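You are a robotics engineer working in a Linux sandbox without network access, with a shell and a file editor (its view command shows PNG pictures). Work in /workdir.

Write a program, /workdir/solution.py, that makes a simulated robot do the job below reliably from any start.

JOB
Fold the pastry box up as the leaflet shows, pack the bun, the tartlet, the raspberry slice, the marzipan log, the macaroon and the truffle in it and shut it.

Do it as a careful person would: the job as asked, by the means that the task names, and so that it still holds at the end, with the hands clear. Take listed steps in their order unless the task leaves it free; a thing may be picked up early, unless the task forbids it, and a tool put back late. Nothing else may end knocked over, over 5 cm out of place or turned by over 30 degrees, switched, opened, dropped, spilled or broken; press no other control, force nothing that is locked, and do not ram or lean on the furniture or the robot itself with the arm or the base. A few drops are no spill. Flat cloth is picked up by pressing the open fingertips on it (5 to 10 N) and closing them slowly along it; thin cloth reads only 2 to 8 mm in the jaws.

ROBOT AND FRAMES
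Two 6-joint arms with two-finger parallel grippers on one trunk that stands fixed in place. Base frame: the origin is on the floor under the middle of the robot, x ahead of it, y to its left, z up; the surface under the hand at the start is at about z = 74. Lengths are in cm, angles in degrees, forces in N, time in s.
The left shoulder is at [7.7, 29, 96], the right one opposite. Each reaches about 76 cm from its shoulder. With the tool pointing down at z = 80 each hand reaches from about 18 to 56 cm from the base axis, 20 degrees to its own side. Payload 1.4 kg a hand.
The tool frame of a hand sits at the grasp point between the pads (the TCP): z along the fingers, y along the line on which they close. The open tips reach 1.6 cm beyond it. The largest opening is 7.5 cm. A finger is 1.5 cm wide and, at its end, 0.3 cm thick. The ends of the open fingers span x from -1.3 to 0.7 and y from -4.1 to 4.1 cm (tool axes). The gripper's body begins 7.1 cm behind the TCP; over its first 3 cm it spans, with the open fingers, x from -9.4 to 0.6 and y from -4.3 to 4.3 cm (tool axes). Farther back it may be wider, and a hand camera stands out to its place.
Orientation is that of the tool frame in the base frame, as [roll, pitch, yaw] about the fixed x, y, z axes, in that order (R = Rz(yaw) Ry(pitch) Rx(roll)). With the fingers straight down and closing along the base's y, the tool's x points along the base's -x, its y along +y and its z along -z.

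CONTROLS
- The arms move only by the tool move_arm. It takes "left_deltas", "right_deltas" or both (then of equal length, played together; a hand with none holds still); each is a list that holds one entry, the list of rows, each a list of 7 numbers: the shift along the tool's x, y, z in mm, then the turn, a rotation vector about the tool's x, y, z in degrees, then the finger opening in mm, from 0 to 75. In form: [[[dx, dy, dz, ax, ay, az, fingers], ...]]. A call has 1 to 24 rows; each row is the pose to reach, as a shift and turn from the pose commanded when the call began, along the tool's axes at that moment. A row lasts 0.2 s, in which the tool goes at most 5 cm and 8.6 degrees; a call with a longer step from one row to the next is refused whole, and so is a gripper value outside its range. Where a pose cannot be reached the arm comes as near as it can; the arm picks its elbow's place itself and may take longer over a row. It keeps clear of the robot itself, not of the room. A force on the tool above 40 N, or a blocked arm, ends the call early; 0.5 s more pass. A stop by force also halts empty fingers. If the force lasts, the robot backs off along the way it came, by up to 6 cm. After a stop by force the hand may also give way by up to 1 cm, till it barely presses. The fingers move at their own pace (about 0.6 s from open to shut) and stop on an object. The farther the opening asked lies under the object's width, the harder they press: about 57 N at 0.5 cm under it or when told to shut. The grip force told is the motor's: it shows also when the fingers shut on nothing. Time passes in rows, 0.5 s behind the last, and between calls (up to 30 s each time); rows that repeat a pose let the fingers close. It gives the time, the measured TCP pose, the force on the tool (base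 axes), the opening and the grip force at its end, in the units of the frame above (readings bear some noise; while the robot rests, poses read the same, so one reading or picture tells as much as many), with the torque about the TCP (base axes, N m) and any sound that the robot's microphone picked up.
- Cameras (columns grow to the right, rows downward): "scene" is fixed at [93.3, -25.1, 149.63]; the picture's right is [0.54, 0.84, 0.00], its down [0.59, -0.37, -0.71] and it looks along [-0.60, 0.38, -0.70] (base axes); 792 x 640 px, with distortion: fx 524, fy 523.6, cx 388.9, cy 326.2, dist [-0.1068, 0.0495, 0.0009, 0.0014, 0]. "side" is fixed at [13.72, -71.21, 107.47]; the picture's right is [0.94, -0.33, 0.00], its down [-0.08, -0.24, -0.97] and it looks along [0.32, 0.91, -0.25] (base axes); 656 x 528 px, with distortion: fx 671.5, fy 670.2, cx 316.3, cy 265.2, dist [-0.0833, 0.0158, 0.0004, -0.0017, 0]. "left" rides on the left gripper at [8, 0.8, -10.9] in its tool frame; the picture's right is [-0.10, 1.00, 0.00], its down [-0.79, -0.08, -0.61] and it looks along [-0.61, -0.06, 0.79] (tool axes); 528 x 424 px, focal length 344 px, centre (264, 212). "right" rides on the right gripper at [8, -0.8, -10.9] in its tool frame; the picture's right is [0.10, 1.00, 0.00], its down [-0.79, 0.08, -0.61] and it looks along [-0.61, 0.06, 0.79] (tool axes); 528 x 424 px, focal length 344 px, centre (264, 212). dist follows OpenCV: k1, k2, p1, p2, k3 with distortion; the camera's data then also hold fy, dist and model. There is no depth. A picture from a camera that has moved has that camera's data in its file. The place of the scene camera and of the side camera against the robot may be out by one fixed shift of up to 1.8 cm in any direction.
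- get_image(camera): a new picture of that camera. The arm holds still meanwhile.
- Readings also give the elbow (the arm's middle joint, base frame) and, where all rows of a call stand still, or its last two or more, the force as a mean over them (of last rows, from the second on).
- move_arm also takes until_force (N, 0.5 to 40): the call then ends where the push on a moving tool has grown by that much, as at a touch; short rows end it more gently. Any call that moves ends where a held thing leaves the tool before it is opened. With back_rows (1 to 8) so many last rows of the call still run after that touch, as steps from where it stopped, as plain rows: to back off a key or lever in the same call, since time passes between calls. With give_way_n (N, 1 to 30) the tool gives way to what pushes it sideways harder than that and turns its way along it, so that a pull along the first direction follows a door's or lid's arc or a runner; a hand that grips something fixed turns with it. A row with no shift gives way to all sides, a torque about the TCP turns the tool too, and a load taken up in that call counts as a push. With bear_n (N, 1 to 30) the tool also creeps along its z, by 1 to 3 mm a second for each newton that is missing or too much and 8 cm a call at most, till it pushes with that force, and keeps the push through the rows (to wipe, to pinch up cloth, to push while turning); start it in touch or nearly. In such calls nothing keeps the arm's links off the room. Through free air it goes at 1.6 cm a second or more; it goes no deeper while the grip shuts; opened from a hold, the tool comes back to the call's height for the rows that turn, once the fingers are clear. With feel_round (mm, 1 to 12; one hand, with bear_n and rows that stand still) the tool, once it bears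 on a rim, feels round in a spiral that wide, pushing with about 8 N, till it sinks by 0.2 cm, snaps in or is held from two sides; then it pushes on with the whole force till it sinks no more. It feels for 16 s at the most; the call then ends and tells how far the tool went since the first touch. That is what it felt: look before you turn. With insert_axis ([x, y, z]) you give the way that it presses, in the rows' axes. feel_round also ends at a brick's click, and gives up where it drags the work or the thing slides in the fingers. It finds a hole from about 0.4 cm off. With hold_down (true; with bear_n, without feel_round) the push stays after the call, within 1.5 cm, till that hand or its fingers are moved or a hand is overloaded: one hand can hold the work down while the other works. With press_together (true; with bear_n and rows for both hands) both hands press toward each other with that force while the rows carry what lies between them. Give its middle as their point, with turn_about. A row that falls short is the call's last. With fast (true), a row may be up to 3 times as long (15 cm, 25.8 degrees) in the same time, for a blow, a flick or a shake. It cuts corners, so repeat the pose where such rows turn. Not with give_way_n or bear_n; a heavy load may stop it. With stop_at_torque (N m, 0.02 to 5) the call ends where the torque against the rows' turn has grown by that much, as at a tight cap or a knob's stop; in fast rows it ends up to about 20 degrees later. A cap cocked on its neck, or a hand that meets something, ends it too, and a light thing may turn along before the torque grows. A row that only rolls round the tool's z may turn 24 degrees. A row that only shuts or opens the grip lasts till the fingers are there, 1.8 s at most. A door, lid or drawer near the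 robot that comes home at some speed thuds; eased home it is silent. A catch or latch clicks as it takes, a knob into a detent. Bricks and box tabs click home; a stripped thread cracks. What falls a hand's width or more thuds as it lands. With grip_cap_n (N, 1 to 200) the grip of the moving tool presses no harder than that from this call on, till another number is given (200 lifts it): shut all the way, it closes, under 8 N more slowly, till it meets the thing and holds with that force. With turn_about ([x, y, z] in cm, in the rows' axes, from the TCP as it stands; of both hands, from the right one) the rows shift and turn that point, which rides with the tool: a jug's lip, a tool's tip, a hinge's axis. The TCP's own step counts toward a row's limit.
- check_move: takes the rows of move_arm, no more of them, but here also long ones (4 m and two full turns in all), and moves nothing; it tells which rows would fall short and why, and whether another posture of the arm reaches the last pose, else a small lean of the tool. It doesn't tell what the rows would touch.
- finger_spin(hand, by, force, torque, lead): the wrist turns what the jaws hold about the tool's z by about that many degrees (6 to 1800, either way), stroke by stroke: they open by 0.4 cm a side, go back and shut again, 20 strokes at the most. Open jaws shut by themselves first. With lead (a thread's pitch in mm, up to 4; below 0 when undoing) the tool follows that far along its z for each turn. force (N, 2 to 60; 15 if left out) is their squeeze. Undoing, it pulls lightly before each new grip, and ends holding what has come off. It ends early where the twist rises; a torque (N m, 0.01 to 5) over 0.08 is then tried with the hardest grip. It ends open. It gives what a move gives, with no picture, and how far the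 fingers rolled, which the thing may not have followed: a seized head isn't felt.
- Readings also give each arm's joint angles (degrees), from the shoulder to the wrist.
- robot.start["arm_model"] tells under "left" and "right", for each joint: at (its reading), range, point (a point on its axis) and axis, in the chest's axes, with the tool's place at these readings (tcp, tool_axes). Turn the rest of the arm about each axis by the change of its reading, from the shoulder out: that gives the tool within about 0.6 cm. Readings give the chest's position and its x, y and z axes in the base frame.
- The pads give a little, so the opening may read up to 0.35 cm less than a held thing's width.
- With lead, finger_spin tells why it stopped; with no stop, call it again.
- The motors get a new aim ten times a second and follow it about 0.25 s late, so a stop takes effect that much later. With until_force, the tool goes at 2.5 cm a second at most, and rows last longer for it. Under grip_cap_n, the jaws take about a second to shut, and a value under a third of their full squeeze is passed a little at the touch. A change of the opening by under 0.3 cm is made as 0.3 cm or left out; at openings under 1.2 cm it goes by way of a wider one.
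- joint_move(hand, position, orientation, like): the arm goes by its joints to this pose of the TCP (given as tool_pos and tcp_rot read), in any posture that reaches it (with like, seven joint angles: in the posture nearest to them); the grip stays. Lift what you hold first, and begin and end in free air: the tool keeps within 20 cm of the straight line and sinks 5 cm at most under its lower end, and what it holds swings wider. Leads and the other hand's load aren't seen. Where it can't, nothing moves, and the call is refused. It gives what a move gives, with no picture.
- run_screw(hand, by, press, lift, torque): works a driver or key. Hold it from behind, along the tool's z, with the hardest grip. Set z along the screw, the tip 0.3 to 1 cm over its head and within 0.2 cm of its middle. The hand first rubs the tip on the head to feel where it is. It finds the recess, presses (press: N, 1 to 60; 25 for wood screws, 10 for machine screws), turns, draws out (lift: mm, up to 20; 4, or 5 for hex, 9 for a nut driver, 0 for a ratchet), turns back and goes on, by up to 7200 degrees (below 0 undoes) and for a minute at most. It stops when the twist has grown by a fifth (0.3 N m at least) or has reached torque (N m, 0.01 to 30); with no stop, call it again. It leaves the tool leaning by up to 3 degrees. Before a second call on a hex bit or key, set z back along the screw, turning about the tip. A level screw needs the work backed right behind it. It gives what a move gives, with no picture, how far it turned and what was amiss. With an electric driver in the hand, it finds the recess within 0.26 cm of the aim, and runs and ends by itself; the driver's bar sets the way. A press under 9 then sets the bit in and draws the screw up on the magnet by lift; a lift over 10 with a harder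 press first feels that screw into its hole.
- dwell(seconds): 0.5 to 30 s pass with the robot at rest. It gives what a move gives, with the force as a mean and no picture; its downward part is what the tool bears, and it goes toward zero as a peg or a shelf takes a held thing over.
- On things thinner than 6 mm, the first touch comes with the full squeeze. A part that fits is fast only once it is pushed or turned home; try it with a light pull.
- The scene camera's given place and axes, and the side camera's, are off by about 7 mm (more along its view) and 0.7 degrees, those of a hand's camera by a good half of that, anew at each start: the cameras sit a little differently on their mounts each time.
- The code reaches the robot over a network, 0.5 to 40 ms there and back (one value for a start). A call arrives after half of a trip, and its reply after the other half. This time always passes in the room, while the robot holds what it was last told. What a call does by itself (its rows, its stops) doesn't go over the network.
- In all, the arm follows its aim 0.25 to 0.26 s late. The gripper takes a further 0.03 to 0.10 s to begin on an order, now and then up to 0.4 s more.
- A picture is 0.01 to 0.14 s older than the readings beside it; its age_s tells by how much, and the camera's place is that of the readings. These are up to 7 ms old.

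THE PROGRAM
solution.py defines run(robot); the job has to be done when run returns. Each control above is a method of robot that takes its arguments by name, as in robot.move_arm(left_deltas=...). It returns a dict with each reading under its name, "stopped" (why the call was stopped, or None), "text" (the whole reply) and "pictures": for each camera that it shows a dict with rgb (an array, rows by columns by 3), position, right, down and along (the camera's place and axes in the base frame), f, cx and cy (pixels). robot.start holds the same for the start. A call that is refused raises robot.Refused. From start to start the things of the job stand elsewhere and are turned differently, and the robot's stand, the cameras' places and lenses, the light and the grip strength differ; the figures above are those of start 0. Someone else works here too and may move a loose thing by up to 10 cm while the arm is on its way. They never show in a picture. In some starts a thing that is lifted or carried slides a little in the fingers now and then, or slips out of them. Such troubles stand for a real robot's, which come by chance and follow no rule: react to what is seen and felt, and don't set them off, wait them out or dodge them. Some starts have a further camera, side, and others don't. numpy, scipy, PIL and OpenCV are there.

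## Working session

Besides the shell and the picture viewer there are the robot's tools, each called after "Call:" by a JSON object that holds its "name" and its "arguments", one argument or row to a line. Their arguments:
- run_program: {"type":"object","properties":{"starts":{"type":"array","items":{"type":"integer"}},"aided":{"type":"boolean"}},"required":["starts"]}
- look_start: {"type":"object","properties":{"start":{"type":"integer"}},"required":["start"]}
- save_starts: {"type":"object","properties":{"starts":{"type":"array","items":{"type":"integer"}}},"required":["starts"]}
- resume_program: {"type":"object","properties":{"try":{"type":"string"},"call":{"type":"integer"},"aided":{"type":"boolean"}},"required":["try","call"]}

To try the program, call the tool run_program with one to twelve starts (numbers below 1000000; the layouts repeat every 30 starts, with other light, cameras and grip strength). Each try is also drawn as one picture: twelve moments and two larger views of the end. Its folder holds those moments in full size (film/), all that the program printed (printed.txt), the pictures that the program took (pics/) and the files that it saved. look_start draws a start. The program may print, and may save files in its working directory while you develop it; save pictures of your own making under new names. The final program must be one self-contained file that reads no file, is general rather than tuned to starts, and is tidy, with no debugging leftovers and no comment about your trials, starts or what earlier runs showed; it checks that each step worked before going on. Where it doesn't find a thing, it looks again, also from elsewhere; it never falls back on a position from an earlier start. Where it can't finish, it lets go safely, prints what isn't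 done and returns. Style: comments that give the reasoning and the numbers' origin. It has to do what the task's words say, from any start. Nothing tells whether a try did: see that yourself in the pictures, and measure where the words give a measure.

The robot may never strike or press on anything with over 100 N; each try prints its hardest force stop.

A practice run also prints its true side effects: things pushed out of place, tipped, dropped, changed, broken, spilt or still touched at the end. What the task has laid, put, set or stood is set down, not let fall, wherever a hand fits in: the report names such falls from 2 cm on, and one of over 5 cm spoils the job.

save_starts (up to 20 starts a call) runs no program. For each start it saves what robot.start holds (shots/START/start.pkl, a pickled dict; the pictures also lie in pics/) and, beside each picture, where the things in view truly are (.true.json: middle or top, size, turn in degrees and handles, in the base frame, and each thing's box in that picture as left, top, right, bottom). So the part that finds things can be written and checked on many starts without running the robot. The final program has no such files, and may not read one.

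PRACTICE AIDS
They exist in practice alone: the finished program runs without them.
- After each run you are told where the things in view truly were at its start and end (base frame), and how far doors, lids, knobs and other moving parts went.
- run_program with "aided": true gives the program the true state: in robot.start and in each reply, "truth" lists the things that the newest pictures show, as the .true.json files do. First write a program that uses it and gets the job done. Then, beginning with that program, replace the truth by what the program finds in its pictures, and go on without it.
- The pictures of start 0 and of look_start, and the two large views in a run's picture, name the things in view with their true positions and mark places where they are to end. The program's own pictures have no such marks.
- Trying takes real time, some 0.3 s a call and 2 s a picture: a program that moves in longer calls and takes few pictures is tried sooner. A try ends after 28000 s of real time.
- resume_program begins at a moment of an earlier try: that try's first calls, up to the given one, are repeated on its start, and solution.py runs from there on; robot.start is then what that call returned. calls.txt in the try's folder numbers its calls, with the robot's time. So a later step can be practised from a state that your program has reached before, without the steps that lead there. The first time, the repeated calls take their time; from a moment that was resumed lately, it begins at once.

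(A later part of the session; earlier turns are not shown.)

```bash
cd /workdir; cat src/70_job.py; cat src/80_run.py
```

```text
# ----------------------------------------------------------------------------------------- the job

def sweep(name, top=102):
    return [{name: angle} for angle in range(0, top, 3)]


SIDES = "left side", "right side"
LOCKED = {"front wall": 90, "wall top": 82, "inner wall": 98,
          **dict.fromkeys((*SIDES, "left front ear", "right front ear"), 90)}
HOOKS = (45, 0), (53, 0), (61, 0), (68, 2), (68, 10), (68, 20), (68, 30), (68, 40), (68, 50)
FRONTS = [LOCKED] + [{"front wall": front, "wall top": top, "inner wall": inner}
                     for front in range(0, 90, 5) for top, inner in HOOKS]
# The wings must stand square to pass inside the side walls; the lid's flap gets a finger's help.
WINGS = "left lid wing", "right lid wing"
LID_FOLDS = {**dict.fromkeys(WINGS, 86), "lid flap": 74}
SHUT = {"back wall": 88, "lid": 91}
LIDS = [SHUT] + [{"back wall": back, "lid": lid} for back in range(0, 88, 4) for lid in range(0, min(back + 9, 80), 4)]


class Job(Body):
    def __init__(self, robot):
        super().__init__(robot)
        self.box = self.mount = self.ground = None
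        self.pastries = {}           # where each was last seen or put
        self.doubted = []            # the spots from which a thing didn't look as expected
        self.checked = False         # whether a look has just shown that the box has stayed
        self.shortfall = 0           # how much farther off than they look the pastries have turned out to be

    # ------------------------------------------------------------------------------------ moving

    def hook(self):
        return self.box.angles["wall top"] + self.box.angles["inner wall"]

    def lid(self):
        return self.box.angles["back wall"] + self.box.angles["lid"]

    def height(self):
        """How high the hands travel."""
        return max(11, self.box.marks()[:, 2].max() + 5) if self.box else 11

    def fits(self, arm, step, spare=3):
        return arm.margin(*self.box.step(step)[:2]) > spare

    def act(self, arm, steps, pace=0.7, **options):
        self.move(arm, [self.box.step(step) for step in steps], pace, **options)

    def park(self, arm, aside=40):
        """Up and off to the arm's own side.  If the other arm bars the way, that one goes first."""
        def withdraw(arm, aside):
            out = turn(UP, aside if arm is self.left else -aside) @ X
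            goal = Step(arm.foot + 24 * out, pointing_down(np.cross(UP, out)), 0)
            if np.linalg.norm(arm.pose()[0] - goal.tip) > 3:
                self.travel(arm, goal, self.height(), grip_cap_n=FREE_GRIP)

        try:
            withdraw(arm, aside)
        except Trouble:
            with suppress(Trouble):
                withdraw(self.left if arm is self.right else self.right, 40)
            withdraw(arm, aside)

    def doubt(self, spot, why):
        """A picture on the way doesn't show a thing where it should be.  If a closer look has just
        brought the hand back to the same spot, that picture is overruled."""
        if all(np.linalg.norm(spot - other) > 1.5 for other in self.doubted[-3:]):
            self.doubted.append(spot)
            raise Trouble(why)

    def approach(self, arm, step, check=True):
        """To a pose near the box, with a last picture on the way: it tells whether the box is still
        there, and takes out what the calibration leaves in this posture."""
        hover = self.box.step(hovering(step))
        self.travel(arm, hover, self.height(), grip_cap_n=FREE_GRIP)
        if check:
            fit = fit_box([self.view(arm)], self.box, blurs=(5, 3.5, 2.5, 2, 1.5), roam=0.25)
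            if fit.support > 0.55 and np.linalg.norm((fit.box.place - self.box.place)[:2]) < 0.8:
                self.box = fit.box
            elif fit.count > 50:
                self.doubt(hover.tip, "the box seems to have been moved")
        self.act(arm, [step], 0.6)
        self.settle(arm, self.box.step(step))

    def retreat(self):
        """Lets go of whatever the hands hold, and draws them back the way they point.  Once they have
        room they open wide, lest a folded wall spring apart between them and come along."""
        for arm in (self.right, self.left):
            for _ in range(3):
                tip, R = arm.pose()
                if tip[2] > TABLE + self.height() - 2:
                    break
                loose, wide = (min(arm.opening + 2, 7.5), 7.5) if arm.opening > 0.08 else (0, 0)
                back = lambda far, up, opening: Step(tip - far * R[:, 2] + up * UP, R, opening)
                with suppress(Trouble):
                    self.move(arm, [back(0, 0.3, loose)] * 4 + [back(2, 0.3, loose)] + [back(2, 0.3, wide)] * 3
                              + [back(5, 0, wide), back(5, 3, wide)], 0.4, grip_cap_n=FREE_GRIP)
                    break

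    def until(self, done, attempt, guesses, what, tries=6):
        """Makes attempts, with a look after each, until the pictures show that it is done."""
        for _ in range(tries):
            if done():
                return
            try:
                attempt()
            except Trouble:
                self.retreat()
            self.look(*guesses)
        if not done():
            raise GiveUp(what)

    # ----------------------------------------------------------------------------------- looking

    def view(self, arm=None):
        """A new picture from that hand's camera, or else from the scene camera."""
        camera = arm.side if arm else "scene"
        reply = self.robot.get_image(camera=camera)
        self.heard += reply["text"]
        return View(reply["pictures"][camera], arm, [a for a in (self.left, self.right) if a is not arm], self.mount)

    def survey(self, target, wanted, shunned=()):
        """Two pictures of the target from the left hand that show the wanted points, as far apart as may be
        along both axes of the box, so that no edge moves along both lines of sight."""
        arm, marks, poses = self.left, self.box.point(self.box.marks()[::4]), []
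        for azimuth, lean, distance in grid(np.arange(0, 360, 15), (-10, 0, 14), (33, 40)):
            step = sighting(arm, target, azimuth, lean, distance)
            hand, eye = hand_points(arm, step), step.tip + step.R @ arm.camera_place
            if (arm.margin(step.tip, step.R) > 4 and np.linalg.norm(hand[:, None] - marks, axis=2).min() > 5
                    and self.ground.room_for(np.zeros((1, 3)), hand - TABLE * UP)[0] > 4
                    and all(np.linalg.norm(step.tip - view.tip) > 6 for view in shunned)):
                shown = in_picture((wanted - eye) @ step.R @ arm.camera_axes).mean()
                poses.append((step, unit(target - eye) @ self.box.R * (33 / distance) ** 0.5, shown))
        if not poses:
            return []
        steps, ways, shown = zip(*poses)
        worth = np.prod(abs(np.array(ways)[:, None] - ways)[..., :2], -1) * (np.outer(shown, shown) + 0.01) ** 2
        views = []
        for step in sorted((steps[k] for k in np.unravel_index(worth.argmax(), worth.shape)),
                           key=lambda step: abs(arm.joints_for(step.tip, step.R)[0] - arm.joints).max()):
            with suppress(Trouble):
                self.travel(arm, step, self.height(), grip_cap_n=FREE_GRIP)
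            views.append(self.view(arm))
        return views

    def look(self, *guesses):
        """Finds the box's place, and for each list of guesses the angles of the creases that it names."""
        creases = [name for group in guesses for name in group[-1]]
        spot = np.mean([crease_of(name)[0] for name in creases or ["base"]], 0) * 0.6 + 2 * UP
        panels = [NAMES.index(name) for name in carried_by(creases or ["base"])]
        wanted = np.isin(MARK_PANEL, panels) & (MARK_KIND == CUT)
        with suppress(Trouble):
            self.park(self.right)
        views, box = [], self.box
        for attempt in range(4):
            views = views[-2:] + self.survey(box.point(spot), box.point(box.marks()[wanted]), views)
            fit = make_out(views, box, guesses)
            if fit.support > 0.55 and fit.doubt[:2].max() < 0.3:
                self.box = fit.box
                return
            if fit.support > 0.5:
                box = Box(fit.box.place, box.angles)
            if attempt % 2 == 0 and fit.support <= 0.5:   # it may have been moved far: ask the scene camera
                with suppress(Trouble):
                    self.park(self.left)
                box = self.box = find_box([self.view()], box, 15, 60, 1.2, creases, play=(0.01, 0.01)).box
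                views = []
        raise GiveUp("the box can't be made out")

    def calibrate(self, arm, doubt, outliers):
        """Gives the pictures that it took, if all but the outliers agree."""
        views = []
        for step in calibration_steps(arm, self.box):
            with suppress(Trouble):
                self.travel(arm, step, self.height())
            views.append(self.view(arm))
        box = calibrate_from(arm, views, self.box, doubt, outliers)
        self.box = box or self.box
        return views if box else []

    def get_bearings(self):
        """Finds the blank, calibrates the left arm and the scene camera on it, and maps the table."""
        views = [View(self.robot.start["pictures"]["scene"], None, (self.left, self.right))]
        for aside, outliers in ((40, 1), (15, 2), (30, 2), (0, 3)):
            self.park(self.right, aside)
            views.append(self.view())
            first = find_box(views[-1:], Box((40, 17, 0)), 30, 180, 1.5, play=(0.01, 0.01))
            self.box = first.box.copy()
            hand_views = self.calibrate(self.left, [1.5] * 3, outliers) if first.support > 0.45 else []
            self.park(self.left)
            self.park(self.right, -15)
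            views.append(self.view())
            again = fit_box(views[-1:], first.box, play=(0.01, 0.01))
            if hand_views and again.support > 0.45 and np.linalg.norm((again.box.place - first.box.place)[:2]) < 1:
                break
        else:
            raise GiveUp("the blank can't be made out")
        # The scene camera's true pose is the one from which the blank shows where the hand has found it.
        view, R = views[-1], self.box.R @ again.box.R.T
        view.eye, view.axes = self.box.origin + R @ (view.eye - again.box.origin), R @ view.axes
        fit = fit_box([view], self.box, play=(0.8, 2), roam=0.01)
        self.mount = fit.eye, fit.axes
        for view in views:
            view.eye, view.axes = self.mount
        self.ground = Ground(views, hand_views, self.box)
        self.park(self.right)

    # ----------------------------------------------------------------------------------- sliding

    def make_room(self, *needs):
        """Slides the box to where it suits the needs, unless it does already.  Gives the way for each.
        A slide ends up to 0.7 cm off its aim, so in a tight place the next one would do no better."""
        for enough in (0.55, 0.2, 0.05, -np.inf):
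            worth, ways = comfort(self.ground, self.box, self.box.place[None], needs)
            walls = self.handles((0, -4, 4))
            if worth[0] > enough or not walls:
                break
            grips = [hinge.gripping(angle, 0, 2.5) for hinge, angle in walls]
            best, grip, path = plan_slide(self.ground, self.box, self.left, grips, needs)
            if best < worth[0] + 0.25 or worth[0] > 0.2 and np.linalg.norm((path[-1] - path[0]) * [1, 1, 0.3]) < 2:
                break
            try:
                self.slide(*walls[grip], path)
            except Trouble:
                self.retreat()
            self.look()
        return [way[0] for way in ways]

    def handles(self, offsets):
        """Grips on the side walls that stand.  They fold a wall a little further in, since one that is
        held open keeps that."""
        return [(hinge._replace(point=tuple(hinge.point + along * Y)), min(self.box.angles[name] + 6, 90))
                for name in SIDES for hinge in hinges(name) for along in offsets if self.box.angles[name] > 45]

    def take_side(self, hinge, angle):
        self.approach(self.left, hinge.gripping(angle, 3.4, 6.5))
        self.act(self.left, [hinge.gripping(angle, 3.4, 2.5)] + [hinge.gripping(angle, 0, 2.5)] * 4, 0.5)
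        if self.left.opening < 0.08:
            raise Trouble("the fingers missed the side wall")

    def slide(self, hinge, angle, path):
        """Takes the box by a side wall and slides it along the path."""
        arm, at = self.left, lambda opening, depth=2.5: hinge.gripping(angle, opening, depth)
        self.park(self.right)
        self.take_side(hinge, angle)
        self.move(arm, [Box(place).step(at(0)) for place in path])
        self.box.place = path[-1]
        self.settle(arm, self.box.step(at(0)))
        self.act(arm, [at(3)] * 3 + [at(3, 8)])

    # ------------------------------------------------------------------------------- the folds

    def flap_need(self, name, stage, top=134):
        """The poses for a flap that is still flat (stage 0), raised a little (1) or standing (2)."""
        length, top = FLAPS[name][2], 118 if "wing" in name or name == "wall top" else top
        poses = [lambda h: pinch_poses(h, length), lambda h: overfold_poses(h, length, top),
                 lambda h: flatten_poses(h, length)]
        return Need(self.left, {hinge: sum((p(hinge) for p in poses[stage:3 if "wing" in name else 2]), [])
                                for hinge in hinges(name)})

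    def fold_flap(self, name, least):
        """Folds a flap till it rests at `least` or more, or nearly so if the hardest fold is repeated in vain.
        Pinches leave it under 48 degrees and folds in the hand under 85, which spares the looks some false
        matches.  So a wing has to be flattened, too; only one that stands can be straddled for that."""
        length, wing, angle = FLAPS[name][2], "wing" in name, lambda: self.box.angles[name]
        guesses, hardest, jams = sweep(name, 49), 0, 0

        def attempt():
            nonlocal hardest, jams
            stage = 0 if angle() < 17 else 2 if angle() > 62 and wing else 1
            hardest += angle() > 62
            guesses[:] = sweep(name, max((49, 85, 102)[stage], guesses[-1][name] + 1))
            hinge, = self.make_room(self.flap_need(name, stage, min(least / 0.62 + 12, 134)))
            if stage == 0:
                jams += 1                        # unless it gets through
                pinch_up(self, hinge, length, angle(), jams - 1)
                jams -= 1
            elif stage == 1:
                overfold(self, hinge, length, angle(), 141)
            else:
                flatten(self, hinge, length, angle())

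        folded = lambda: angle() >= least - 2 * max(hardest - 1, 0) and (hardest or not wing)
        self.until(folded, attempt, [guesses], f"the {name} isn't folded", 15)

    def fold_sides(self):
        """The side that is easier where the blank lies comes first: it is the handle to slide it by."""
        ease = lambda name: comfort(self.ground, self.box, self.box.place[None], [self.flap_need(name, 0, 95)])[0][0]
        first, second = sorted(SIDES, key=ease, reverse=True)
        self.fold_flap(first, 50)
        for name in (second, first):
            self.fold_flap(name, 78)

    def calibrate_right(self):
        self.make_room(hold_need(self.right, -16.5, -45), *(ear_need(self.left, name) for name in EARS))
        for outliers in (1, 2, 3, 3):
            self.park(self.left)
            if self.calibrate(self.right, [0.01] * 3, outliers):
                return
            self.look()
        raise GiveUp("the right hand can't make out the box")

    def fold_ears(self):
        unfolded = lambda: [name for name in EARS if self.box.angles[name] < (85 if "back" in name else 68)]

        def attempt():
            names = unfolded()
            hold, *flips = self.make_room(hold_need(self.right, -16.5, -45),
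                                          *(ear_need(self.left, name) for name in names))
            self.park(self.left)
            hold_down(self, self.right, hold)
            for name, flip in zip(names, flips):
                fold_ear(self, name, flip)
            let_go(self, self.right, hold)

        self.until(lambda: not unfolded(), attempt, [sweep(name, 112) for name in EARS], "the ears aren't folded in", 5)

    def crease_hook(self):
        def attempt():
            if self.hook() < 34:
                grip, hold, way = self.make_room(*scoop_needs(self))
                self.park(self.left)
                scoop_hook(self, grip, hold, way)
                self.park(self.right)
                let_go(self, self.left, hold)
            else:
                hinge, = self.make_room(self.flap_need("wall top", 1))
                overfold(self, hinge, 5.37, self.hook(), 118, least=2.2)

        self.until(lambda: self.hook() > 54, attempt, [sweep("wall top")], "the inner wall isn't creased", 8)

    def fold_front(self):
        """A wall whose tabs have missed their slots looks locked for a minute or two, so it takes the click, too."""
        angles, guesses = lambda: self.box.angles, [guess for guess in FRONTS if guess["inner wall"] <= 10]

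        def attempt():
            front = angles()["front wall"]
            if front >= 40:
                guesses[:] = FRONTS
            hold, way = self.make_room(hold_need(self.left, 2, 28), front_need(self.right))
            self.park(self.right)
            hold_down(self, self.left, hold)
            (lift_front if front < 17 else raise_front if front < 40 else lock_front)(self, way)
            if "click" in self.heard:            # locking draws the sides upright, which the look must expect
                self.box.angles.update(LOCKED)
            self.park(self.right)
            let_go(self, self.left, hold)

        self.heard = ""
        locked = lambda: angles()["front wall"] > 80 and self.hook() > 165 and "click" in self.heard
        self.until(locked, attempt, [guesses], "the front wall isn't locked", 12)
        self.box.angles.update(LOCKED)

    def fold_back(self):
        def attempt():
            flip, skew, hold, *_ = self.make_room(*lid_needs(self), *pack_needs(self))
            self.park(self.left)
            hold_down(self, self.right, hold)
            if self.lid() < 13:
                lift_lid(self, flip)
            else:
                raise_back(self, skew)
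            let_go(self, self.right, hold)

        self.until(lambda: self.lid() > 40, attempt, [LIDS], "the back wall isn't folded")

    # ---------------------------------------------------------------------------------- packing

    def look_down(self, spot):
        """A picture of the spot between the right hand's open fingers, from as nearly above as the arm can come."""
        arm, marks, poses = self.right, self.box.point(self.box.marks()), []
        for azimuth, lean in grid(np.arange(0, 360, 15), range(-25, 36, 10)):
            step = sighting(arm, np.r_[spot[:2], BOARD_TOP], azimuth, lean, 33)._replace(opening=7.5)
            if arm.margin(step.tip, step.R) > 4 and clearance(arm, step, marks) > 4:
                poses.append((abs(lean + 15) + abs(arm.joints_for(step.tip, step.R)[0][5]) / 20, step))
        if poses:
            with suppress(Trouble):
                self.travel(arm, min(poses, key=lambda pose: pose[0])[1], self.height(), grip_cap_n=FREE_GRIP)
        return self.view(arm)

    def left_out(self):
        """The pastries that the scene camera sees outside the box, in the right arm's reach."""
        for arm in (self.left, self.right):
            self.park(arm)
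        found = find_pastries(self.view(), self.right.foot[:2] + (39, 22), 36, self.box)
        return {name: place for name, place in found.items()
                if place[0] > self.ground.edge and not self.box.holds(place[:3])}

    def spots_for(self, name, everywhere):
        """Where the pastry was last seen, where the scene camera sees it, then the box and the table in reach."""
        if name in self.pastries:
            yield self.pastries[name]
        yield from (place for other, place in self.left_out().items() if other == name)
        if everywhere:
            yield self.box.place
            yield from (self.right.foot + reach * turn(UP, way)[:, 0]
                        for reach in (42, 56, 25) for way in range(-15, 66, 20))

    def locate(self, name, everywhere):
        """A pastry is measured near the middle of a picture.  Those still to be packed are noted on the way."""
        later = list(PASTRIES)[list(PASTRIES).index(name) + 1:]
        for spot in self.spots_for(name, everywhere):
            for _ in range(2):
                found = find_pastries(self.look_down(spot), spot, 20, self.box)
                self.pastries.update({other: place for other, place in found.items()
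                                      if other in later and not self.box.holds(place[:3])})
                if name not in found:
                    break
                if np.linalg.norm(found[name][:2] - spot[:2]) < 5:
                    self.pastries[name] = found[name]
                    return found[name]
                spot = found[name]

    def slot(self, name):
        return np.r_[self.box.point(slot_of(name)[:3]), self.box.place[2] + 90]

    def box_has_stayed(self):
        """The scene camera tells this best; the hand's stands in where an arm is in its way."""
        fits = (fit_box([self.view(arm)], self.box, play=(0.01, 0.01)) for arm in (None, self.right))
        shift = lambda fit: np.linalg.norm((fit.box.place - self.box.place) * [1, 1, 0.1])
        return any(fit.support > 0.57 and fit.count > 50 and shift(fit) < 1 for fit in fits)

    def transfer(self, name, take, put):
        """If the box has been moved meanwhile, the pastry goes back to where it was."""
        place, slot, put = pick_up(self, name, take), self.slot(name), (put[0] + self.box.place[2], put[1])
        trusted, self.checked = self.checked, False
        try:
            carry(self, name, slot, put)
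            if trusted or self.box_has_stayed():
                return set_down(self, name, slot, put)
        except Trouble:
            if emptied(self):
                self.pastries[name] = np.r_[self.right.pose()[0][:2], place[2:]]
                raise
        carry(self, name, place, take)
        set_down(self, name, place, take)
        before = self.box.place
        self.look()
        self.checked = np.linalg.norm((self.box.place - before)[:2]) < 0.7
        raise Trouble("the way into the box wasn't clear")

    def pack(self, name):
        """The walls' shade can hide a pastry.  So one that the fingers have left on the box's floor counts
        as packed unless it is seen elsewhere."""
        placed, self.pastries = False, self.pastries or self.left_out()
        for _ in range(7):
            if not placed:
                self.make_room(*lid_needs(self), *pack_needs(self))
                self.park(self.left)
            place = self.locate(name, everywhere=not placed)
            if place is None:
                if placed:
                    return
                raise GiveUp(f"the {name} can't be found")
            inside = self.box.holds(place[:3])
            if inside and (placed or np.linalg.norm((place - self.slot(name))[:2]) < 1.5):
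                return
            worth, take, put = choose_grip(self, name, place)
            if inside and worth < 0.2:
                return
            if take is None:
                raise GiveUp(f"the {name} is out of reach")
            try:
                placed = False
                self.transfer(name, take, put)
                placed = True
            except Trouble:
                self.retreat()
        raise GiveUp(f"the {name} won't go into the box")

    def pack_strays(self):
        """A last look round, in case one has come out again or the box was moved under it."""
        for name, place in self.left_out().items():
            found = find_pastries(self.look_down(place), place, 5, self.box, 1.5 * SURE)
            if name in found and not self.box.holds(found[name][:3]):
                self.pastries[name] = found[name]
                self.pack(name)

    def shut(self):
        def attempt():
            _, skew, _, way = self.make_room(*lid_needs(self))
            self.park(self.left)
            shut_lid(self, skew, way)

        # A lid whose flap has missed the box springs up again by 60 degrees or more.
        self.until(lambda: self.lid() > 167, attempt, [LIDS], "the box isn't shut", 5)
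        self.look(*([{wing: angle} for angle in (90, -20, -5, 10)] for wing in WINGS))
        if min(self.box.angles[wing] for wing in WINGS) < 45:
            raise GiveUp("a wing of the lid is left outside")


def run(robot):
    job = Job(robot)
    steps = [("find the blank", job.get_bearings), ("fold the sides", job.fold_sides),
             ("calibrate the right arm", job.calibrate_right), ("fold the ears", job.fold_ears),
             ("crease the inner wall", job.crease_hook), ("lock the front wall", job.fold_front),
             *((f"fold the {name}", partial(job.fold_flap, name, least)) for name, least in LID_FOLDS.items()),
             ("fold the back wall", job.fold_back),
             *((f"pack the {name}", partial(job.pack, name)) for name in PASTRIES),
             ("check that all are packed", job.pack_strays), ("shut the box", job.shut)]
    # Each step goes by what it sees, so after a mishap it can simply begin again.
    mishaps = 0
    while steps:
        try:
            steps[0][1]()
            steps.pop(0)
        except (Trouble, GiveUp) as reason:
            job.retreat()
            mishaps += 1
            if isinstance(reason, GiveUp) or mishaps > 6:
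                print(f"Stopped: {reason}.  Not done: {', '.join(what for what, _ in steps)}.")
                break
    else:
        print("The box is folded, packed and shut.")
    for arm in (job.right, job.left):
        with suppress(Trouble):
            job.park(arm)
```

```bash
cd /workdir; cat src/10_arm.py; cat dev/x20.py; cat dev/x9.py; cat dev/ed.py
```

```text
# ---------------------------------------------------------------------------------------- the arms

# Link sizes are those of the robot's arm model.  The arm is a turret, three parallel pitch joints
# and a two-joint wrist; the fingertips lie 4.4 cm off the last joint's axis.
UPPER_ARM, FOREARM, WRIST_DROP = 26.4, np.array([24.5, 0, 6.0]), 7.4
WRIST_TO_TIP = np.array([4.4, 0, 18.23])
TCP_TO_TIP = np.array([0, 0, 1.6])
STRETCH = 51.3                                         # shoulder to pitch joint, just short of straight
RANGE = np.array([[-140, -88, -88, -178, -88, -118], [140, 118, 85, -4, 88, 118.0]])
PLATFORM = 15, 93                                      # the x and z within which the controller keeps the hands out
STIFFNESS = np.array([80, 80, 80, 10, 10, 10.0])       # N m/rad: joint lag against the force read

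# Points of the blocks that cover the trunk in pictures: the platform, the turrets, the post and its head.
TRUNK = [grid((-9, 16), range(-44, 45, 4), (80, 85)), grid((1, 11), (25, 35), (85, 96)),
         grid((1, 11), (-35, -25), (85, 96)), grid((-7.5, -1.5), (-3, 3), range(85, 156, 10)),
         grid((-4, 12), (-5, 5), (138, 152))]

# The left hand's camera in the tool frame (from the tips); the right one is its mirror image.
CAMERA_PLACE = np.array([8.01, 0.79, -12.54])
CAMERA_AXES = np.array([[-.0975, .9952, 0], [-.7869, -.077, -.6122], [-.6093, -.0598, .7907]]).T

# What the calibration seeks, and how large each part is apt to be: six joint offsets, a shift of
# the arm's foot, and a shift and a turn of the camera on its mount.
CALIBRATION_SPREAD = np.array([.5, .7, .7, 3, 2, 4, 1.5, 1.5, .8, .4, .4, .4, .4, .4, .4])

# A pose to reach with an opening in cm, and the force that the hand is to exert there, acting at a point.
Step = namedtuple("Step", "tip R opening force at", defaults=(None, None))


def chain(foot, q):
    """Tip pose, joint axes and points on them, for the joint angles q (arrays of them, too)."""
    turret, *pitches, sway, spin = np.moveaxis(q, -1, 0)
    R = rotations(UP, turret)
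    p = foot + R @ (2 * X)
    axes, points = [UP], [foot]
    for angle, link in zip(pitches, (UPPER_ARM * UP, FOREARM, -WRIST_DROP * UP)):
        axes.append(R[..., 1])
        points.append(p)
        R = R @ rotations(Y, angle)
        p = p + R @ link
    axes.append(R[..., 0])
    R = R @ rotations(X, sway)
    axes.append(R[..., 2])
    R = R @ rotations(UP, spin) @ DOWN
    return p + R @ WRIST_TO_TIP, R, axes, points + [p, p]


def solve_chain(foot, tip, R):
    """Joint angles for tip poses (arrays of them, too) and the stretch that they ask of the arm."""
    w = tip - R @ WRIST_TO_TIP - foot
    turret = np.degrees(np.arctan2(w[..., 1], w[..., 0]))
    M = rotations(UP, -turret) @ R @ DOWN
    pitch = np.degrees(np.arctan2(M[..., 0, 2], M[..., 2, 2]))
    sway = np.degrees(np.arcsin(np.clip(-M[..., 1, 2], -1, 1)))
    spin = np.degrees(np.arctan2(M[..., 1, 0], M[..., 1, 1]))
    out = np.hypot(w[..., 0], w[..., 1]) - 2 + WRIST_DROP * sin(pitch)
    up = w[..., 2] + WRIST_DROP * cos(pitch)
    stretch, fore = np.hypot(out, up), np.linalg.norm(FOREARM)
    bend = np.arccos(np.clip((stretch ** 2 - UPPER_ARM ** 2 - fore ** 2) / (2 * UPPER_ARM * fore), -1, 1))
    shoulder = np.degrees(np.arctan2(out, up) - np.arctan2(fore * np.sin(bend), UPPER_ARM + fore * np.cos(bend)))
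    elbow = np.degrees(bend - np.arctan2(FOREARM[0], FOREARM[2]))
    return np.stack([turret, shoulder, elbow, pitch - shoulder - elbow, sway, spin], -1), stretch


class Arm:
    """One arm: its readings, its calibration and the pose that it was last told."""

    def __init__(self, side, start):
        self.side = side
        sign = 1 if side == "left" else -1
        self.foot = np.array([6, 30 * sign, 95.99])
        self.camera_place = CAMERA_PLACE * [1, sign, 1]
        self.camera_axes = CAMERA_AXES * np.outer([1, sign, 1], [sign, 1, 1])
        self.calibration = np.zeros(15)
        self.read(start)
        self.aim, self.sure = self.read_pose, True        # the last command, and whether it is known exactly
        self.aim_opening = min(self.opening, 7.5)

    def read(self, reply):
        get = lambda name: reply[f"{self.side}_{name}"]
        R = Rotation.from_euler("xyz", get("tcp_rot"), degrees=True).as_matrix()
        self.read_pose = np.array(get("tool_pos")), R
        self.joints = solve_chain(self.foot, self.read_pose[0] + R @ TCP_TO_TIP, R)[0]
        self.opening, self.grip, self.force = get("opening"), get("grasp_force"), np.array(get("force"))
        self.posture = get("joint angles")

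    def pose(self, joints=None, calibration=None):
        c = self.calibration if calibration is None else calibration
        return chain(self.foot + c[6:9], (self.joints if joints is None else joints) + c[:6])[:2]

    def camera(self, joints=None, calibration=None):
        c = self.calibration if calibration is None else calibration
        tip, R = self.pose(joints, c)
        return tip + R @ (self.camera_place + c[9:12]), R @ turn(c[12:], 1) @ self.camera_axes

    def parts(self):
        """Corners of convex bodies that cover the arm: two fingers (wedges), the hand, the links."""
        tip, R, _, joints = chain(self.foot + self.calibration[6:9], self.joints + self.calibration[:6])
        finger = np.array([(.7, 0, 0), (-.6, 0, 0), (.7, .3, 0), (-.6, .3, 0), (.7, 0, -8.6), (.7, 2.8, -8.6),
                           (.7, 2.8, -6.9), (-9.4, 0, -6.9), (-9.4, 2.8, -6.9)]) + self.opening / 2 * Y
        hand = [finger, finger * [1, -1, 1], grid((-9.4, 1), (-5, 5), (-18, -8.6)), grid((0, 10), (-3, 3), (-16, -10))]
        link = grid(*[(-3.5, 3.5)] * 3)
        links = [np.r_[a + link, b + link] for a, b in zip(joints[1:4], joints[2:5])]
        return [tip + part @ R.T for part in hand] + links

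    def joints_for(self, tip, R):
        q, stretch = solve_chain(self.foot + self.calibration[6:9], tip, R)
        return q - self.calibration[:6], stretch

    def margin(self, tip, R):
        """How far poses lie within the arm's range, in degrees (1 cm of stretch or of room counts as 4)."""
        q, stretch = self.joints_for(tip, R)
        low, high = self.limits()
        return np.minimum(4 * np.minimum(STRETCH - stretch, self.room(q)), np.minimum(q - low, high - q).min(-1))

    def room(self, q):
        """The room that the controller, going by the readings, has left between the hand and the platform
        under the shoulders.  The balls are those that match the answers of check_move."""
        tip, R, _, joints = chain(self.foot, q)
        balls = [(joints[3], 7), (joints[4], 7), (tip + R @ self.camera_place, 5)]
        balls += [(tip + R @ [-4.4, y, -10], 6) for y in (4, -4)]
        to_platform = lambda p: np.hypot(np.maximum(p[..., 0] - PLATFORM[0], 0), np.maximum(p[..., 2] - PLATFORM[1], 0))
        to_turret = lambda p: np.linalg.norm((p - self.foot)[..., :2], axis=-1) - 5
        return np.min([np.minimum(to_platform(p), to_turret(p)) - radius for p, radius in balls], 0)

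    def limits(self):
        """The stops hold for the true angles, and the controller minds them in the read ones."""
        return RANGE[0] - np.minimum(self.calibration[:6], 0), RANGE[1] - np.maximum(self.calibration[:6], 0)

    def strain(self, step):
        """How far a step's force puts the command from the hand.  At about 1 the arm counts as blocked."""
        (p, R), (p0, R0) = self.command(step), self.command(step._replace(force=None))
        return max(np.linalg.norm(p - p0) / 15, np.linalg.norm(turn_vector(R @ R0.T)) / 28)

    def nearest_joints(self, tip, R, shifts=(0,)):
        """Joint angles within range for a pose, if need be leaning otherwise or shifted outward.  High up, a hand
        that leans inward has to come more upright, and so has one that leans outward near the platform."""
        if self.margin(tip, R) < 1:
            out, changes = unit((tip - self.foot) * [1, 1, 0]), grid(shifts, range(-30, 46, 2))
            tips, turns = tip + changes[:, :1] * out, rotations(np.cross(out, UP), changes[:, 1]) @ R
            best = (np.minimum(self.margin(tips, turns), 2) - abs(changes) @ [0.15, 0.05]).argmax()
            tip, R = tips[best], turns[best]
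        low, high = self.limits()
        return np.clip(self.joints_for(tip, R)[0], low + 1, high - 1)

    def command(self, step):
        """The TCP pose to ask for.  The joints are springs, so a force is had by aiming each joint
        beyond its place by the torque that the force needs there."""
        if step.force is None or not step.force.any():
            return self.tcp_pose(self.nearest_joints(step.tip, step.R))
        q = self.joints_for(step.tip, step.R)[0]
        _, _, axes, points = chain(self.foot + self.calibration[6:9], q + self.calibration[:6])
        at = step.tip if step.at is None else step.at
        torque = np.cross(axes, at - np.array(points)) @ step.force / 100
        return self.tcp_pose(q + np.degrees(torque / STIFFNESS))

    def tcp_pose(self, q):
        tip, R = chain(self.foot, np.clip(q, RANGE[0] + 0.5, RANGE[1] - 0.5))[:2]
        return tip - R @ TCP_TO_TIP, R

    def rows(self, commands, pace):
        """Commands (place, axes, opening) cut into rows; a pace of 1 is just under the limit of 5 cm and
        8.6 degrees a row.  Bringing the rows within the joints' range may make them longer again."""
        def cut(commands, pace):
            p0, R0 = self.aim
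            for p, R, opening in commands:
                change = turn_vector(R0.T @ R)
                count = int(max(np.linalg.norm(p - p0) / 4.7, np.linalg.norm(change) / 8.2) / pace) + 1
                yield from ((p0 + (p - p0) * share, R0 @ turn(change, share), opening)
                            for share in np.arange(1, count + 1) / count)
                p0, R0 = p, R

        in_range = lambda p, R: self.tcp_pose(solve_chain(self.foot, p + R @ TCP_TO_TIP, R)[0])
        return list(cut([(*in_range(p, R), opening) for p, R, opening in cut(commands, pace)], 1.03))

    def deltas(self, rows):
        p0, R0 = self.aim
        return [np.r_[10 * R0.T @ (p - p0), turn_vector(R0.T @ R), np.clip(10 * opening, 0, 75)].tolist()
                for p, R, opening in rows]


class Body:
    """Both arms, and the calls that move them."""

    def __init__(self, robot):
        self.robot = robot
        self.left, self.right = Arm("left", robot.start), Arm("right", robot.start)
        self.heard = ""

    def take(self, reply):
        self.left.read(reply)
        self.right.read(reply)
        self.heard += reply["text"]
        return reply

    def stopped(self, moving, before):
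        """A stop sets both arms' commands to where the hands were at that moment."""
        for arm in (self.left, self.right):
            arm.aim, arm.sure = arm.read_pose if arm is moving else before[arm], False

    def move(self, arm, steps, pace=0.7, carrying=False, along=(), **options):
        """Runs one arm through the steps, and the other one through a few `along` with it.  A stop or a
        pose out of reach is Trouble.  The robot also stops when card merely slides between the fingers;
        that counts only while `carrying`."""
        other = self.right if arm is self.left else self.left
        plans = {a: a.rows([(*a.command(step), step.opening) for step in todo], pace)
                 for a, todo in ((arm, steps), (other, along)) if todo}
        kept = plans[other][-1][:2] if along else other.aim
        for _ in range(8):
            while plans[arm]:
                count, before = min(len(plans[arm]), 24), {a: a.read_pose for a in (arm, other)}
                parts = {a: (rows + rows[-1:] * count)[:count] for a, rows in plans.items()}
                deltas = {a.side + "_deltas": [a.deltas(rows)] for a, rows in parts.items()}
                try:
                    reply = self.take(self.robot.move_arm(**deltas, **options))
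                except self.robot.Refused as refusal:
                    raise Trouble(refusal)
                for a, rows in parts.items():
                    a.aim, a.aim_opening = rows[-1][:2], rows[-1][2]
                if reply["stopped"]:
                    break
                if "out of reach" in reply["text"]:
                    arm.aim, arm.sure = arm.read_pose, False
                    raise Trouble(f"the {arm.side} hand fell short of a pose")
                plans = {arm: plans[arm][24:]}
            else:
                return
            self.stopped(arm, before)
            slipped = re.search(r"in row (\d+).*left the tool", reply["stopped"])
            if carrying or not slipped:
                break
            again = other.rows([(*kept, other.aim_opening)], 1)
            rest = plans[arm][int(slipped[1]) - 1:]
            plans = {arm: arm.rows(rest + rest[-1:] * (len(again) - len(rest)), 1), other: again}
        raise Trouble(reply["stopped"])

    def anchor(self, arm):
        """Moves are counted from the last command, which a stop leaves known to half a centimetre only.
        A joint move names its pose outright, and so makes it exact again.  Only in free air."""
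        place, R = arm.aim
        pose = dict(position=place.tolist(), orientation=Rotation.from_matrix(R).as_euler("xyz", degrees=True).tolist())
        try:
            reply = self.take(self.robot.joint_move(hand=arm.side, like=arm.posture, **pose))
            arm.sure = not reply["stopped"]
        except self.robot.Refused:
            arm.aim = arm.read_pose

    def settle(self, arm, step):
        """Friction leaves the wrist joints up to 2 degrees short.  Aiming as far beyond brings them
        home, and the same friction then keeps them there."""
        goal = arm.joints_for(step.tip, step.R)[0]
        if np.linalg.norm(arm.pose()[0] - step.tip) > 0.25 or abs(goal - arm.joints).max() > 1:
            beyond = Step(*arm.pose(goal + np.clip(goal - arm.joints, -3, 3)), step.opening)
            self.move(arm, [beyond] * 3 + [step])

    def wait(self, seconds):
        before = {arm: arm.read_pose for arm in (self.left, self.right)}
        reply = self.take(self.robot.dwell(seconds=seconds))
        if reply["stopped"]:
            self.stopped(None, before)
            raise Trouble(reply["stopped"])

    def travel(self, arm, goal, height, **options):
        """To a pose by way of a safe height over the table.  The wrist joints go straight to their
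        new angles, so that the last one unwinds the way that it can."""
        over = lambda tip, R: arm.nearest_joints(np.r_[tip[:2], max(tip[2], TABLE + height)], R, range(0, 12, 2))
        q0, q1 = over(*arm.pose()), over(goal.tip, goal.R)
        count = int(max(np.abs(q1 - q0).max() / 5.5, np.linalg.norm(goal.tip - arm.pose()[0]) / 3.5)) + 1
        steps = [Step(*arm.pose(q0), arm.aim_opening)]
        if not arm.sure:
            self.move(arm, steps)
            self.anchor(arm)
        steps += [Step(*arm.pose(over(*arm.pose(q))), goal.opening) for q in np.linspace(q0, q1, count + 1)[1:]]
        self.move(arm, steps + [goal], pace=1, **options)


def low(arm):
    tip,R=arm.pose(); return tip[2]-0.7*abs(R[2,0])
def main(job):
    arm=job.right; job.robot.verbose=False
    job.pastries=job.left_out(); job.park(job.left)
    for name in ('bun','raspberry slice','macaroon','truffle'):
        place=job.locate(name,everywhere=True); worth,way,put=choose_grip(job,name,place); width=PASTRIES[name].width
        hover,ahead=grip_step(place,*way,7.5,HOVER),turn(UP,way[0])[:,0]
        job.travel(arm,hover,job.height(),grip_cap_n=FREE_GRIP); job.settle(arm,hover)
        view=job.view(arm)
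        options=candidates(view,name,spots_in_view(view,place,2.5,job.box),job.box); found=at_level(view,max(options,key=lambda o:o[0])[2],place[2])
        shift=found[:3]-place[:3]; p0=place
        place=np.r_[place[:3]+shift-np.clip(shift@ahead/2,-.6,.6)*ahead,found[3]]
        at=lambda opening,up=0: grip_step(place,*way,opening,up); wide=min(width+2.6,7.5)
        job.move(arm,[at(wide,HOVER),at(wide,2.5)],0.4); job.settle(arm,at(wide,2.5))
        out=[]
        for up in (0,-.4,-.8,-1.2,-1.6,-2,-1,-.4,0,.4):
            job.move(arm,[at(wide,up)]*2,0.2); out.append('%.1f:%.2f/%.1f/%.0f'%(up,low(arm)-BOARD_TOP,(arm.pose()[0]-at(wide).tip)@ahead,arm.force[2]))
        say('##',name[:4],'lean',way[1],'lev %.1f shift %.2f'%(p0[2],shift@ahead),'|',*out)
        job.move(arm,[at(wide,2.5),at(wide,HOVER)],0.3)
def main(job): stages(job,'pack','shut')
def sub(f,a,b):
    s=open(f).read(); assert s.count(a)==1,(f,a,s.count(a)); open(f,'w').write(s.replace(a,b))
def between(f,a,b,new):
    s=open(f).read(); i=s.index(a); j=s.index(b,i) if b else len(s); open(f,'w').write(s[:i]+new+s[j:])
H,A,M,V,C,G,P,F,K,J=['/workdir/src/'+n+'.py' for n in '00_head 10_arm 20_model 30_vision 40_calibrate 45_ground 50_plan 55_fold 60_pastry 70_job'.split()]
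```

```bash
cd /workdir; for r in runs/10[6-9]*; do echo $r; grep -h '##' $r/out.txt; done; sed -n 1,60p src/60_pastry.py
```

```text
runs/106_start3017
## bun lean 22 lev 74.8 shift -0.10 | 0.0:0.16/0.2/1 -0.4:-0.27/0.2/0 -0.8:-0.63/0.3/1 -1.2:-0.74/0.3/4 -1.6:-0.77/0.3/8 -2.0:-0.80/0.3/11 -1.0:-0.71/0.3/2 -0.4:-0.65/0.1/-2 0.0:-0.21/-0.0/-4 0.4:0.14/-0.1/-2
## rasp lean 22 lev 74.8 shift -0.42 | 0.0:0.21/0.1/1 -0.4:-0.22/0.1/1 -0.8:-0.56/0.1/0 -1.2:-0.58/0.1/4 -1.6:-0.61/0.1/6 -2.0:-0.66/0.1/8 -1.0:-0.60/0.1/3 -0.4:-0.57/0.1/-1 0.0:-0.37/-0.1/-2 0.4:-0.01/-0.1/-1
## maca lean 34 lev 74.8 shift -0.72 | 0.0:0.20/0.3/1 -0.4:-0.31/0.2/1 -0.8:-0.61/0.3/2 -1.2:-0.64/0.4/3 -1.6:-0.67/0.5/5 -2.0:-0.73/0.8/10 -1.0:-0.62/0.8/-1 -0.4:-0.59/0.4/-1 0.0:-0.42/0.1/-2 0.4:-0.15/-0.0/0
## truf lean 34 lev 74.8 shift 0.06 | 0.0:0.12/0.2/3 -0.4:-0.32/0.2/1 -0.8:-0.54/0.3/3 -1.2:-0.56/0.5/4 -1.6:-0.60/0.7/5 -2.0:-0.62/0.9/8 -1.0:-0.55/0.9/2 -0.4:-0.52/0.5/-0 0.0:-0.32/0.1/-0 0.4:0.01/0.0/0
runs/107_start3006
## bun lean 22 lev 74.8 shift -0.38 | 0.0:0.33/0.1/0 -0.4:-0.07/0.1/1 -0.8:-0.41/0.1/1 -1.2:-0.74/0.1/2 -1.6:-0.76/0.1/3 -2.0:-0.78/0.1/6 -1.0:-0.70/0.1/0 -0.4:-0.67/0.0/-1 0.0:-0.50/-0.1/-1 0.4:-0.09/-0.1/-0
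## rasp lean 22 lev 74.8 shift 0.06 | 0.0:0.41/0.2/1 -0.4:-0.02/0.2/0 -0.8:-0.37/0.2/0 -1.2:-0.72/0.1/2 -1.6:-0.73/0.1/2 -2.0:-0.71/0.2/5 -1.0:-0.70/0.1/2 -0.4:-0.66/0.1/-2 0.0:-0.47/-0.1/-2 0.4:-0.10/-0.1/-0
## maca lean 34 lev 74.8 shift -0.44 | 0.0:0.31/0.1/1 -0.4:-0.14/0.1/2 -0.8:-0.49/0.1/2 -1.2:-0.73/0.2/2 -1.6:-0.75/0.3/3 -2.0:-0.76/0.4/4 -1.0:-0.71/0.4/1 -0.4:-0.69/0.3/-2 0.0:-0.53/-0.0/-2 0.4:-0.09/-0.0/0
## truf lean 34 lev 74.8 shift -2.19 | 0.0:0.18/0.2/1 -0.4:-0.28/0.2/-0 -0.8:-0.65/0.2/1 -1.2:-0.78/0.2/1 -1.6:-0.83/0.4/4 -2.0:-0.84/0.6/6 -1.0:-0.79/0.6/1 -0.4:-0.70/0.2/-2 0.0:-0.44/-0.0/-0 0.4:-0.06/-0.1/-1
runs/108_start3012
## bun lean 22 lev 74.8 shift -0.07 | 0.0:0.20/0.0/1 -0.4:-0.14/-0.0/2 -0.8:-0.16/0.0/6 -1.2:-0.20/0.0/11 -1.6:-0.24/0.0/15 -2.0:-0.25/0.0/20 -1.0:-0.20/0.1/8 -0.4:-0.16/0.1/3 0.0:-0.11/0.1/-1 0.4:0.13/-0.1/-1
## rasp lean 22 lev 74.8 shift 0.21 | 0.0:0.32/0.1/1 -0.4:-0.04/0.0/3 -0.8:-0.06/0.1/4 -1.2:-0.09/0.0/7 -1.6:-0.11/0.1/11 -2.0:-0.13/0.1/13 -1.0:-0.08/0.1/6 -0.4:-0.04/0.1/2 0.0:-0.02/0.0/0 0.4:0.14/-0.1/-1
## maca lean 34 lev 74.8 shift -0.16 | 0.0:0.27/0.2/-0 -0.4:-0.06/0.2/1 -0.8:-0.07/0.3/3 -1.2:-0.10/0.4/6 -1.6:-0.13/0.7/8 -2.0:-0.15/0.9/9 -1.0:-0.11/0.9/4 -0.4:-0.07/0.9/0 0.0:-0.04/0.4/-2 0.4:0.15/0.1/-1
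## truf lean 34 lev 74.8 shift -0.00 | 0.0:0.13/0.1/1 -0.4:0.02/0.2/2 -0.8:-0.04/0.3/7 -1.2:-0.06/0.6/8 -1.6:-0.08/0.8/10 -2.0:-0.10/1.4/13 -1.0:-0.03/1.4/3 -0.4:0.03/1.1/-1 0.0:0.05/0.6/-0 0.4:0.16/0.1/-2
runs/109_start2014
## bun lean 34 lev 74.8 shift -0.14 | 0.0:0.37/-0.0/1 -0.4:-0.11/-0.1/1 -0.8:-0.49/0.0/1 -1.2:-0.62/0.1/2 -1.6:-0.66/0.3/3 -2.0:-0.66/0.4/3 -1.0:-0.61/0.4/1 -0.4:-0.56/0.3/-0 0.0:-0.53/0.1/-0 0.4:-0.29/-0.1/-2
## rasp lean 22 lev 74.8 shift 0.33 | 0.0:0.50/0.1/1 -0.4:-0.04/0.1/1 -0.8:-0.41/0.1/0 -1.2:-0.48/0.1/2 -1.6:-0.52/0.1/2 -2.0:-0.52/0.1/5 -1.0:-0.46/0.1/2 -0.4:-0.43/0.1/0 0.0:-0.38/-0.0/-0 0.4:-0.16/-0.1/-1
## maca lean 34 lev 74.8 shift -0.11 | 0.0:0.25/0.1/1 -0.4:-0.17/0.1/1 -0.8:-0.37/0.2/2 -1.2:-0.40/0.3/3 -1.6:-0.43/0.5/6 -2.0:-0.46/0.8/8 -1.0:-0.40/0.8/2 -0.4:-0.32/0.6/-3 0.0:-0.32/0.0/-1 0.4:0.07/-0.1/-2
## truf lean 34 lev 74.8 shift -0.35 | 0.0:0.31/0.2/1 -0.4:-0.09/0.2/1 -0.8:-0.51/0.2/-1 -1.2:-0.57/0.4/4 -1.6:-0.60/0.6/7 -2.0:-0.60/0.9/8 -1.0:-0.53/0.9/-0 -0.4:-0.45/0.2/-2 0.0:-0.25/-0.1/-2 0.4:0.16/-0.1/-1
# ------------------------------------------------------------------------------------ the pastries

def circle(radius, z, step=20):
    return np.array([(radius * cos(a), radius * sin(a), z) for a in range(0, 360, step)])


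# A pastry has points that span its shape, patches of points with the colours that they may show, and
# points round it, all from the middle of its foot with x along it.  A colour is log brightness (less
# the board's), log(red / green) and log(green / blue).
Pastry = namedtuple("Pastry", "width slot shape patches ring")


def round_pastry(slot, profile, colours, *patches):
    radius, top = np.max(profile, 0)
    skin = np.r_[circle(0.55 * radius, top - 0.15, 45), circle(0.82 * radius, 1.5, 30)]
    return Pastry(2 * radius, slot, np.concatenate([circle(*ring) for ring in profile]), [(skin, colours), *patches],
                  circle(radius + 0.5, 0, 24))


def long_pastry(slot, section, colours, ends):
    """5.4 cm long, with the given cross section."""
    half, top = section.max(0)[:2]
    across, upper = np.array([-0.7, -0.25, 0.25, 0.7]) * half, np.unique(section[section[:, 1] > 0.4 * top], axis=0)
    rows = lambda *xs: np.array([(x, y, np.interp(y, *upper.T[:2])) for x in xs for y in across])
    ring = np.r_[grid((-2.2, -1.1, 0, 1.1, 2.2), (-half - 0.55, half + 0.55), [0]), grid((-3.3, 3.3), (-1, 0, 1), [0])]
    return Pastry(2 * half, slot, np.array([(x, y, z) for x in (-2.7, 2.7) for y, z, _ in section]),
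                  [(rows(-1.3, -0.45, 0.45, 1.3), colours), (rows(-2.4, -2, 2, 2.4), ends)], ring)


# Second colours are those in shade or in glare.
CRUST, ICING, CUSTARD = [(.42, .28, .58), (0, .3, .7)], [(.8, .05, .08)], [(.55, .15, 1.2), (.75, .1, .65)]
PINK, GREEN, ALMOND = [(.85, .3, -.07), (.9, .17, -.03)], [(.58, -.15, .49)], [(.62, .15, .33)]
CHOCOLATE, GLAZE = [(-.25, .29, .28)], [(-.35, .31, .32), (.25, .07, .1)]
# The slots leave a finger's room between the pastries, and keep them clear of the lid's wings and flap.
PASTRIES = {
    "bun": round_pastry((-4.3, 3), [(2.2, 0), (2.5, .5), (2.4, 1.2), (1.7, 1.8), (.9, 2)], CRUST,
                        (circle(0.35, 2, 60), ICING)),
    "tartlet": round_pastry((-4.3, -3.1), [(2.1, 0), (2.5, 1.6)], CUSTARD),
    "raspberry slice": long_pastry((0.9, -3), grid((-1.6, 1.6), (0, 1.8), [0]), PINK, PINK),
    "marzipan log": long_pastry((0.6, 3.4), (circle(1, 0, 30) + Y) * [1.3, 1.1, 0], GREEN, GLAZE),
    "macaroon": round_pastry((5.2, 2), [(1.9, 0), (1.9, .9), (1.4, 1.7), (.5, 2.2)], ALMOND),
    "truffle": round_pastry((5.4, -3.3), [(1.1, 0), (1.65, .7), (1.55, 1.4), (.7, 2.1)], CHOCOLATE),
}
LONG = "raspberry slice", "marzipan log"
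BOARD_TOP = TABLE + 0.8
# What a pastry may lie on: the board, the table and the box's floor.
GROUNDS = np.array([(0, .17, .33), (.72, .08, .14), (-.1, .21, .43)])
LEVELS = np.array([BOARD_TOP, TABLE, TABLE + 2 * HALF_CARD])
SHADE = np.array([-0.5, 0, 0.05])
SURE = 0.19                      # pastries mostly score 0.3 to 0.7, and other things under 0.17


def points_of(name, place):
    """A pastry's shape at a place: x, y, z of its foot, and yaw."""
    return place[:3] + PASTRIES[name].shape @ turn(UP, place[3]).T


def like(seen, colours):
    """How well each row of pixels matches one of the colours, 0 to 1."""
    colours = np.float32(colours)[:, None, None]
```

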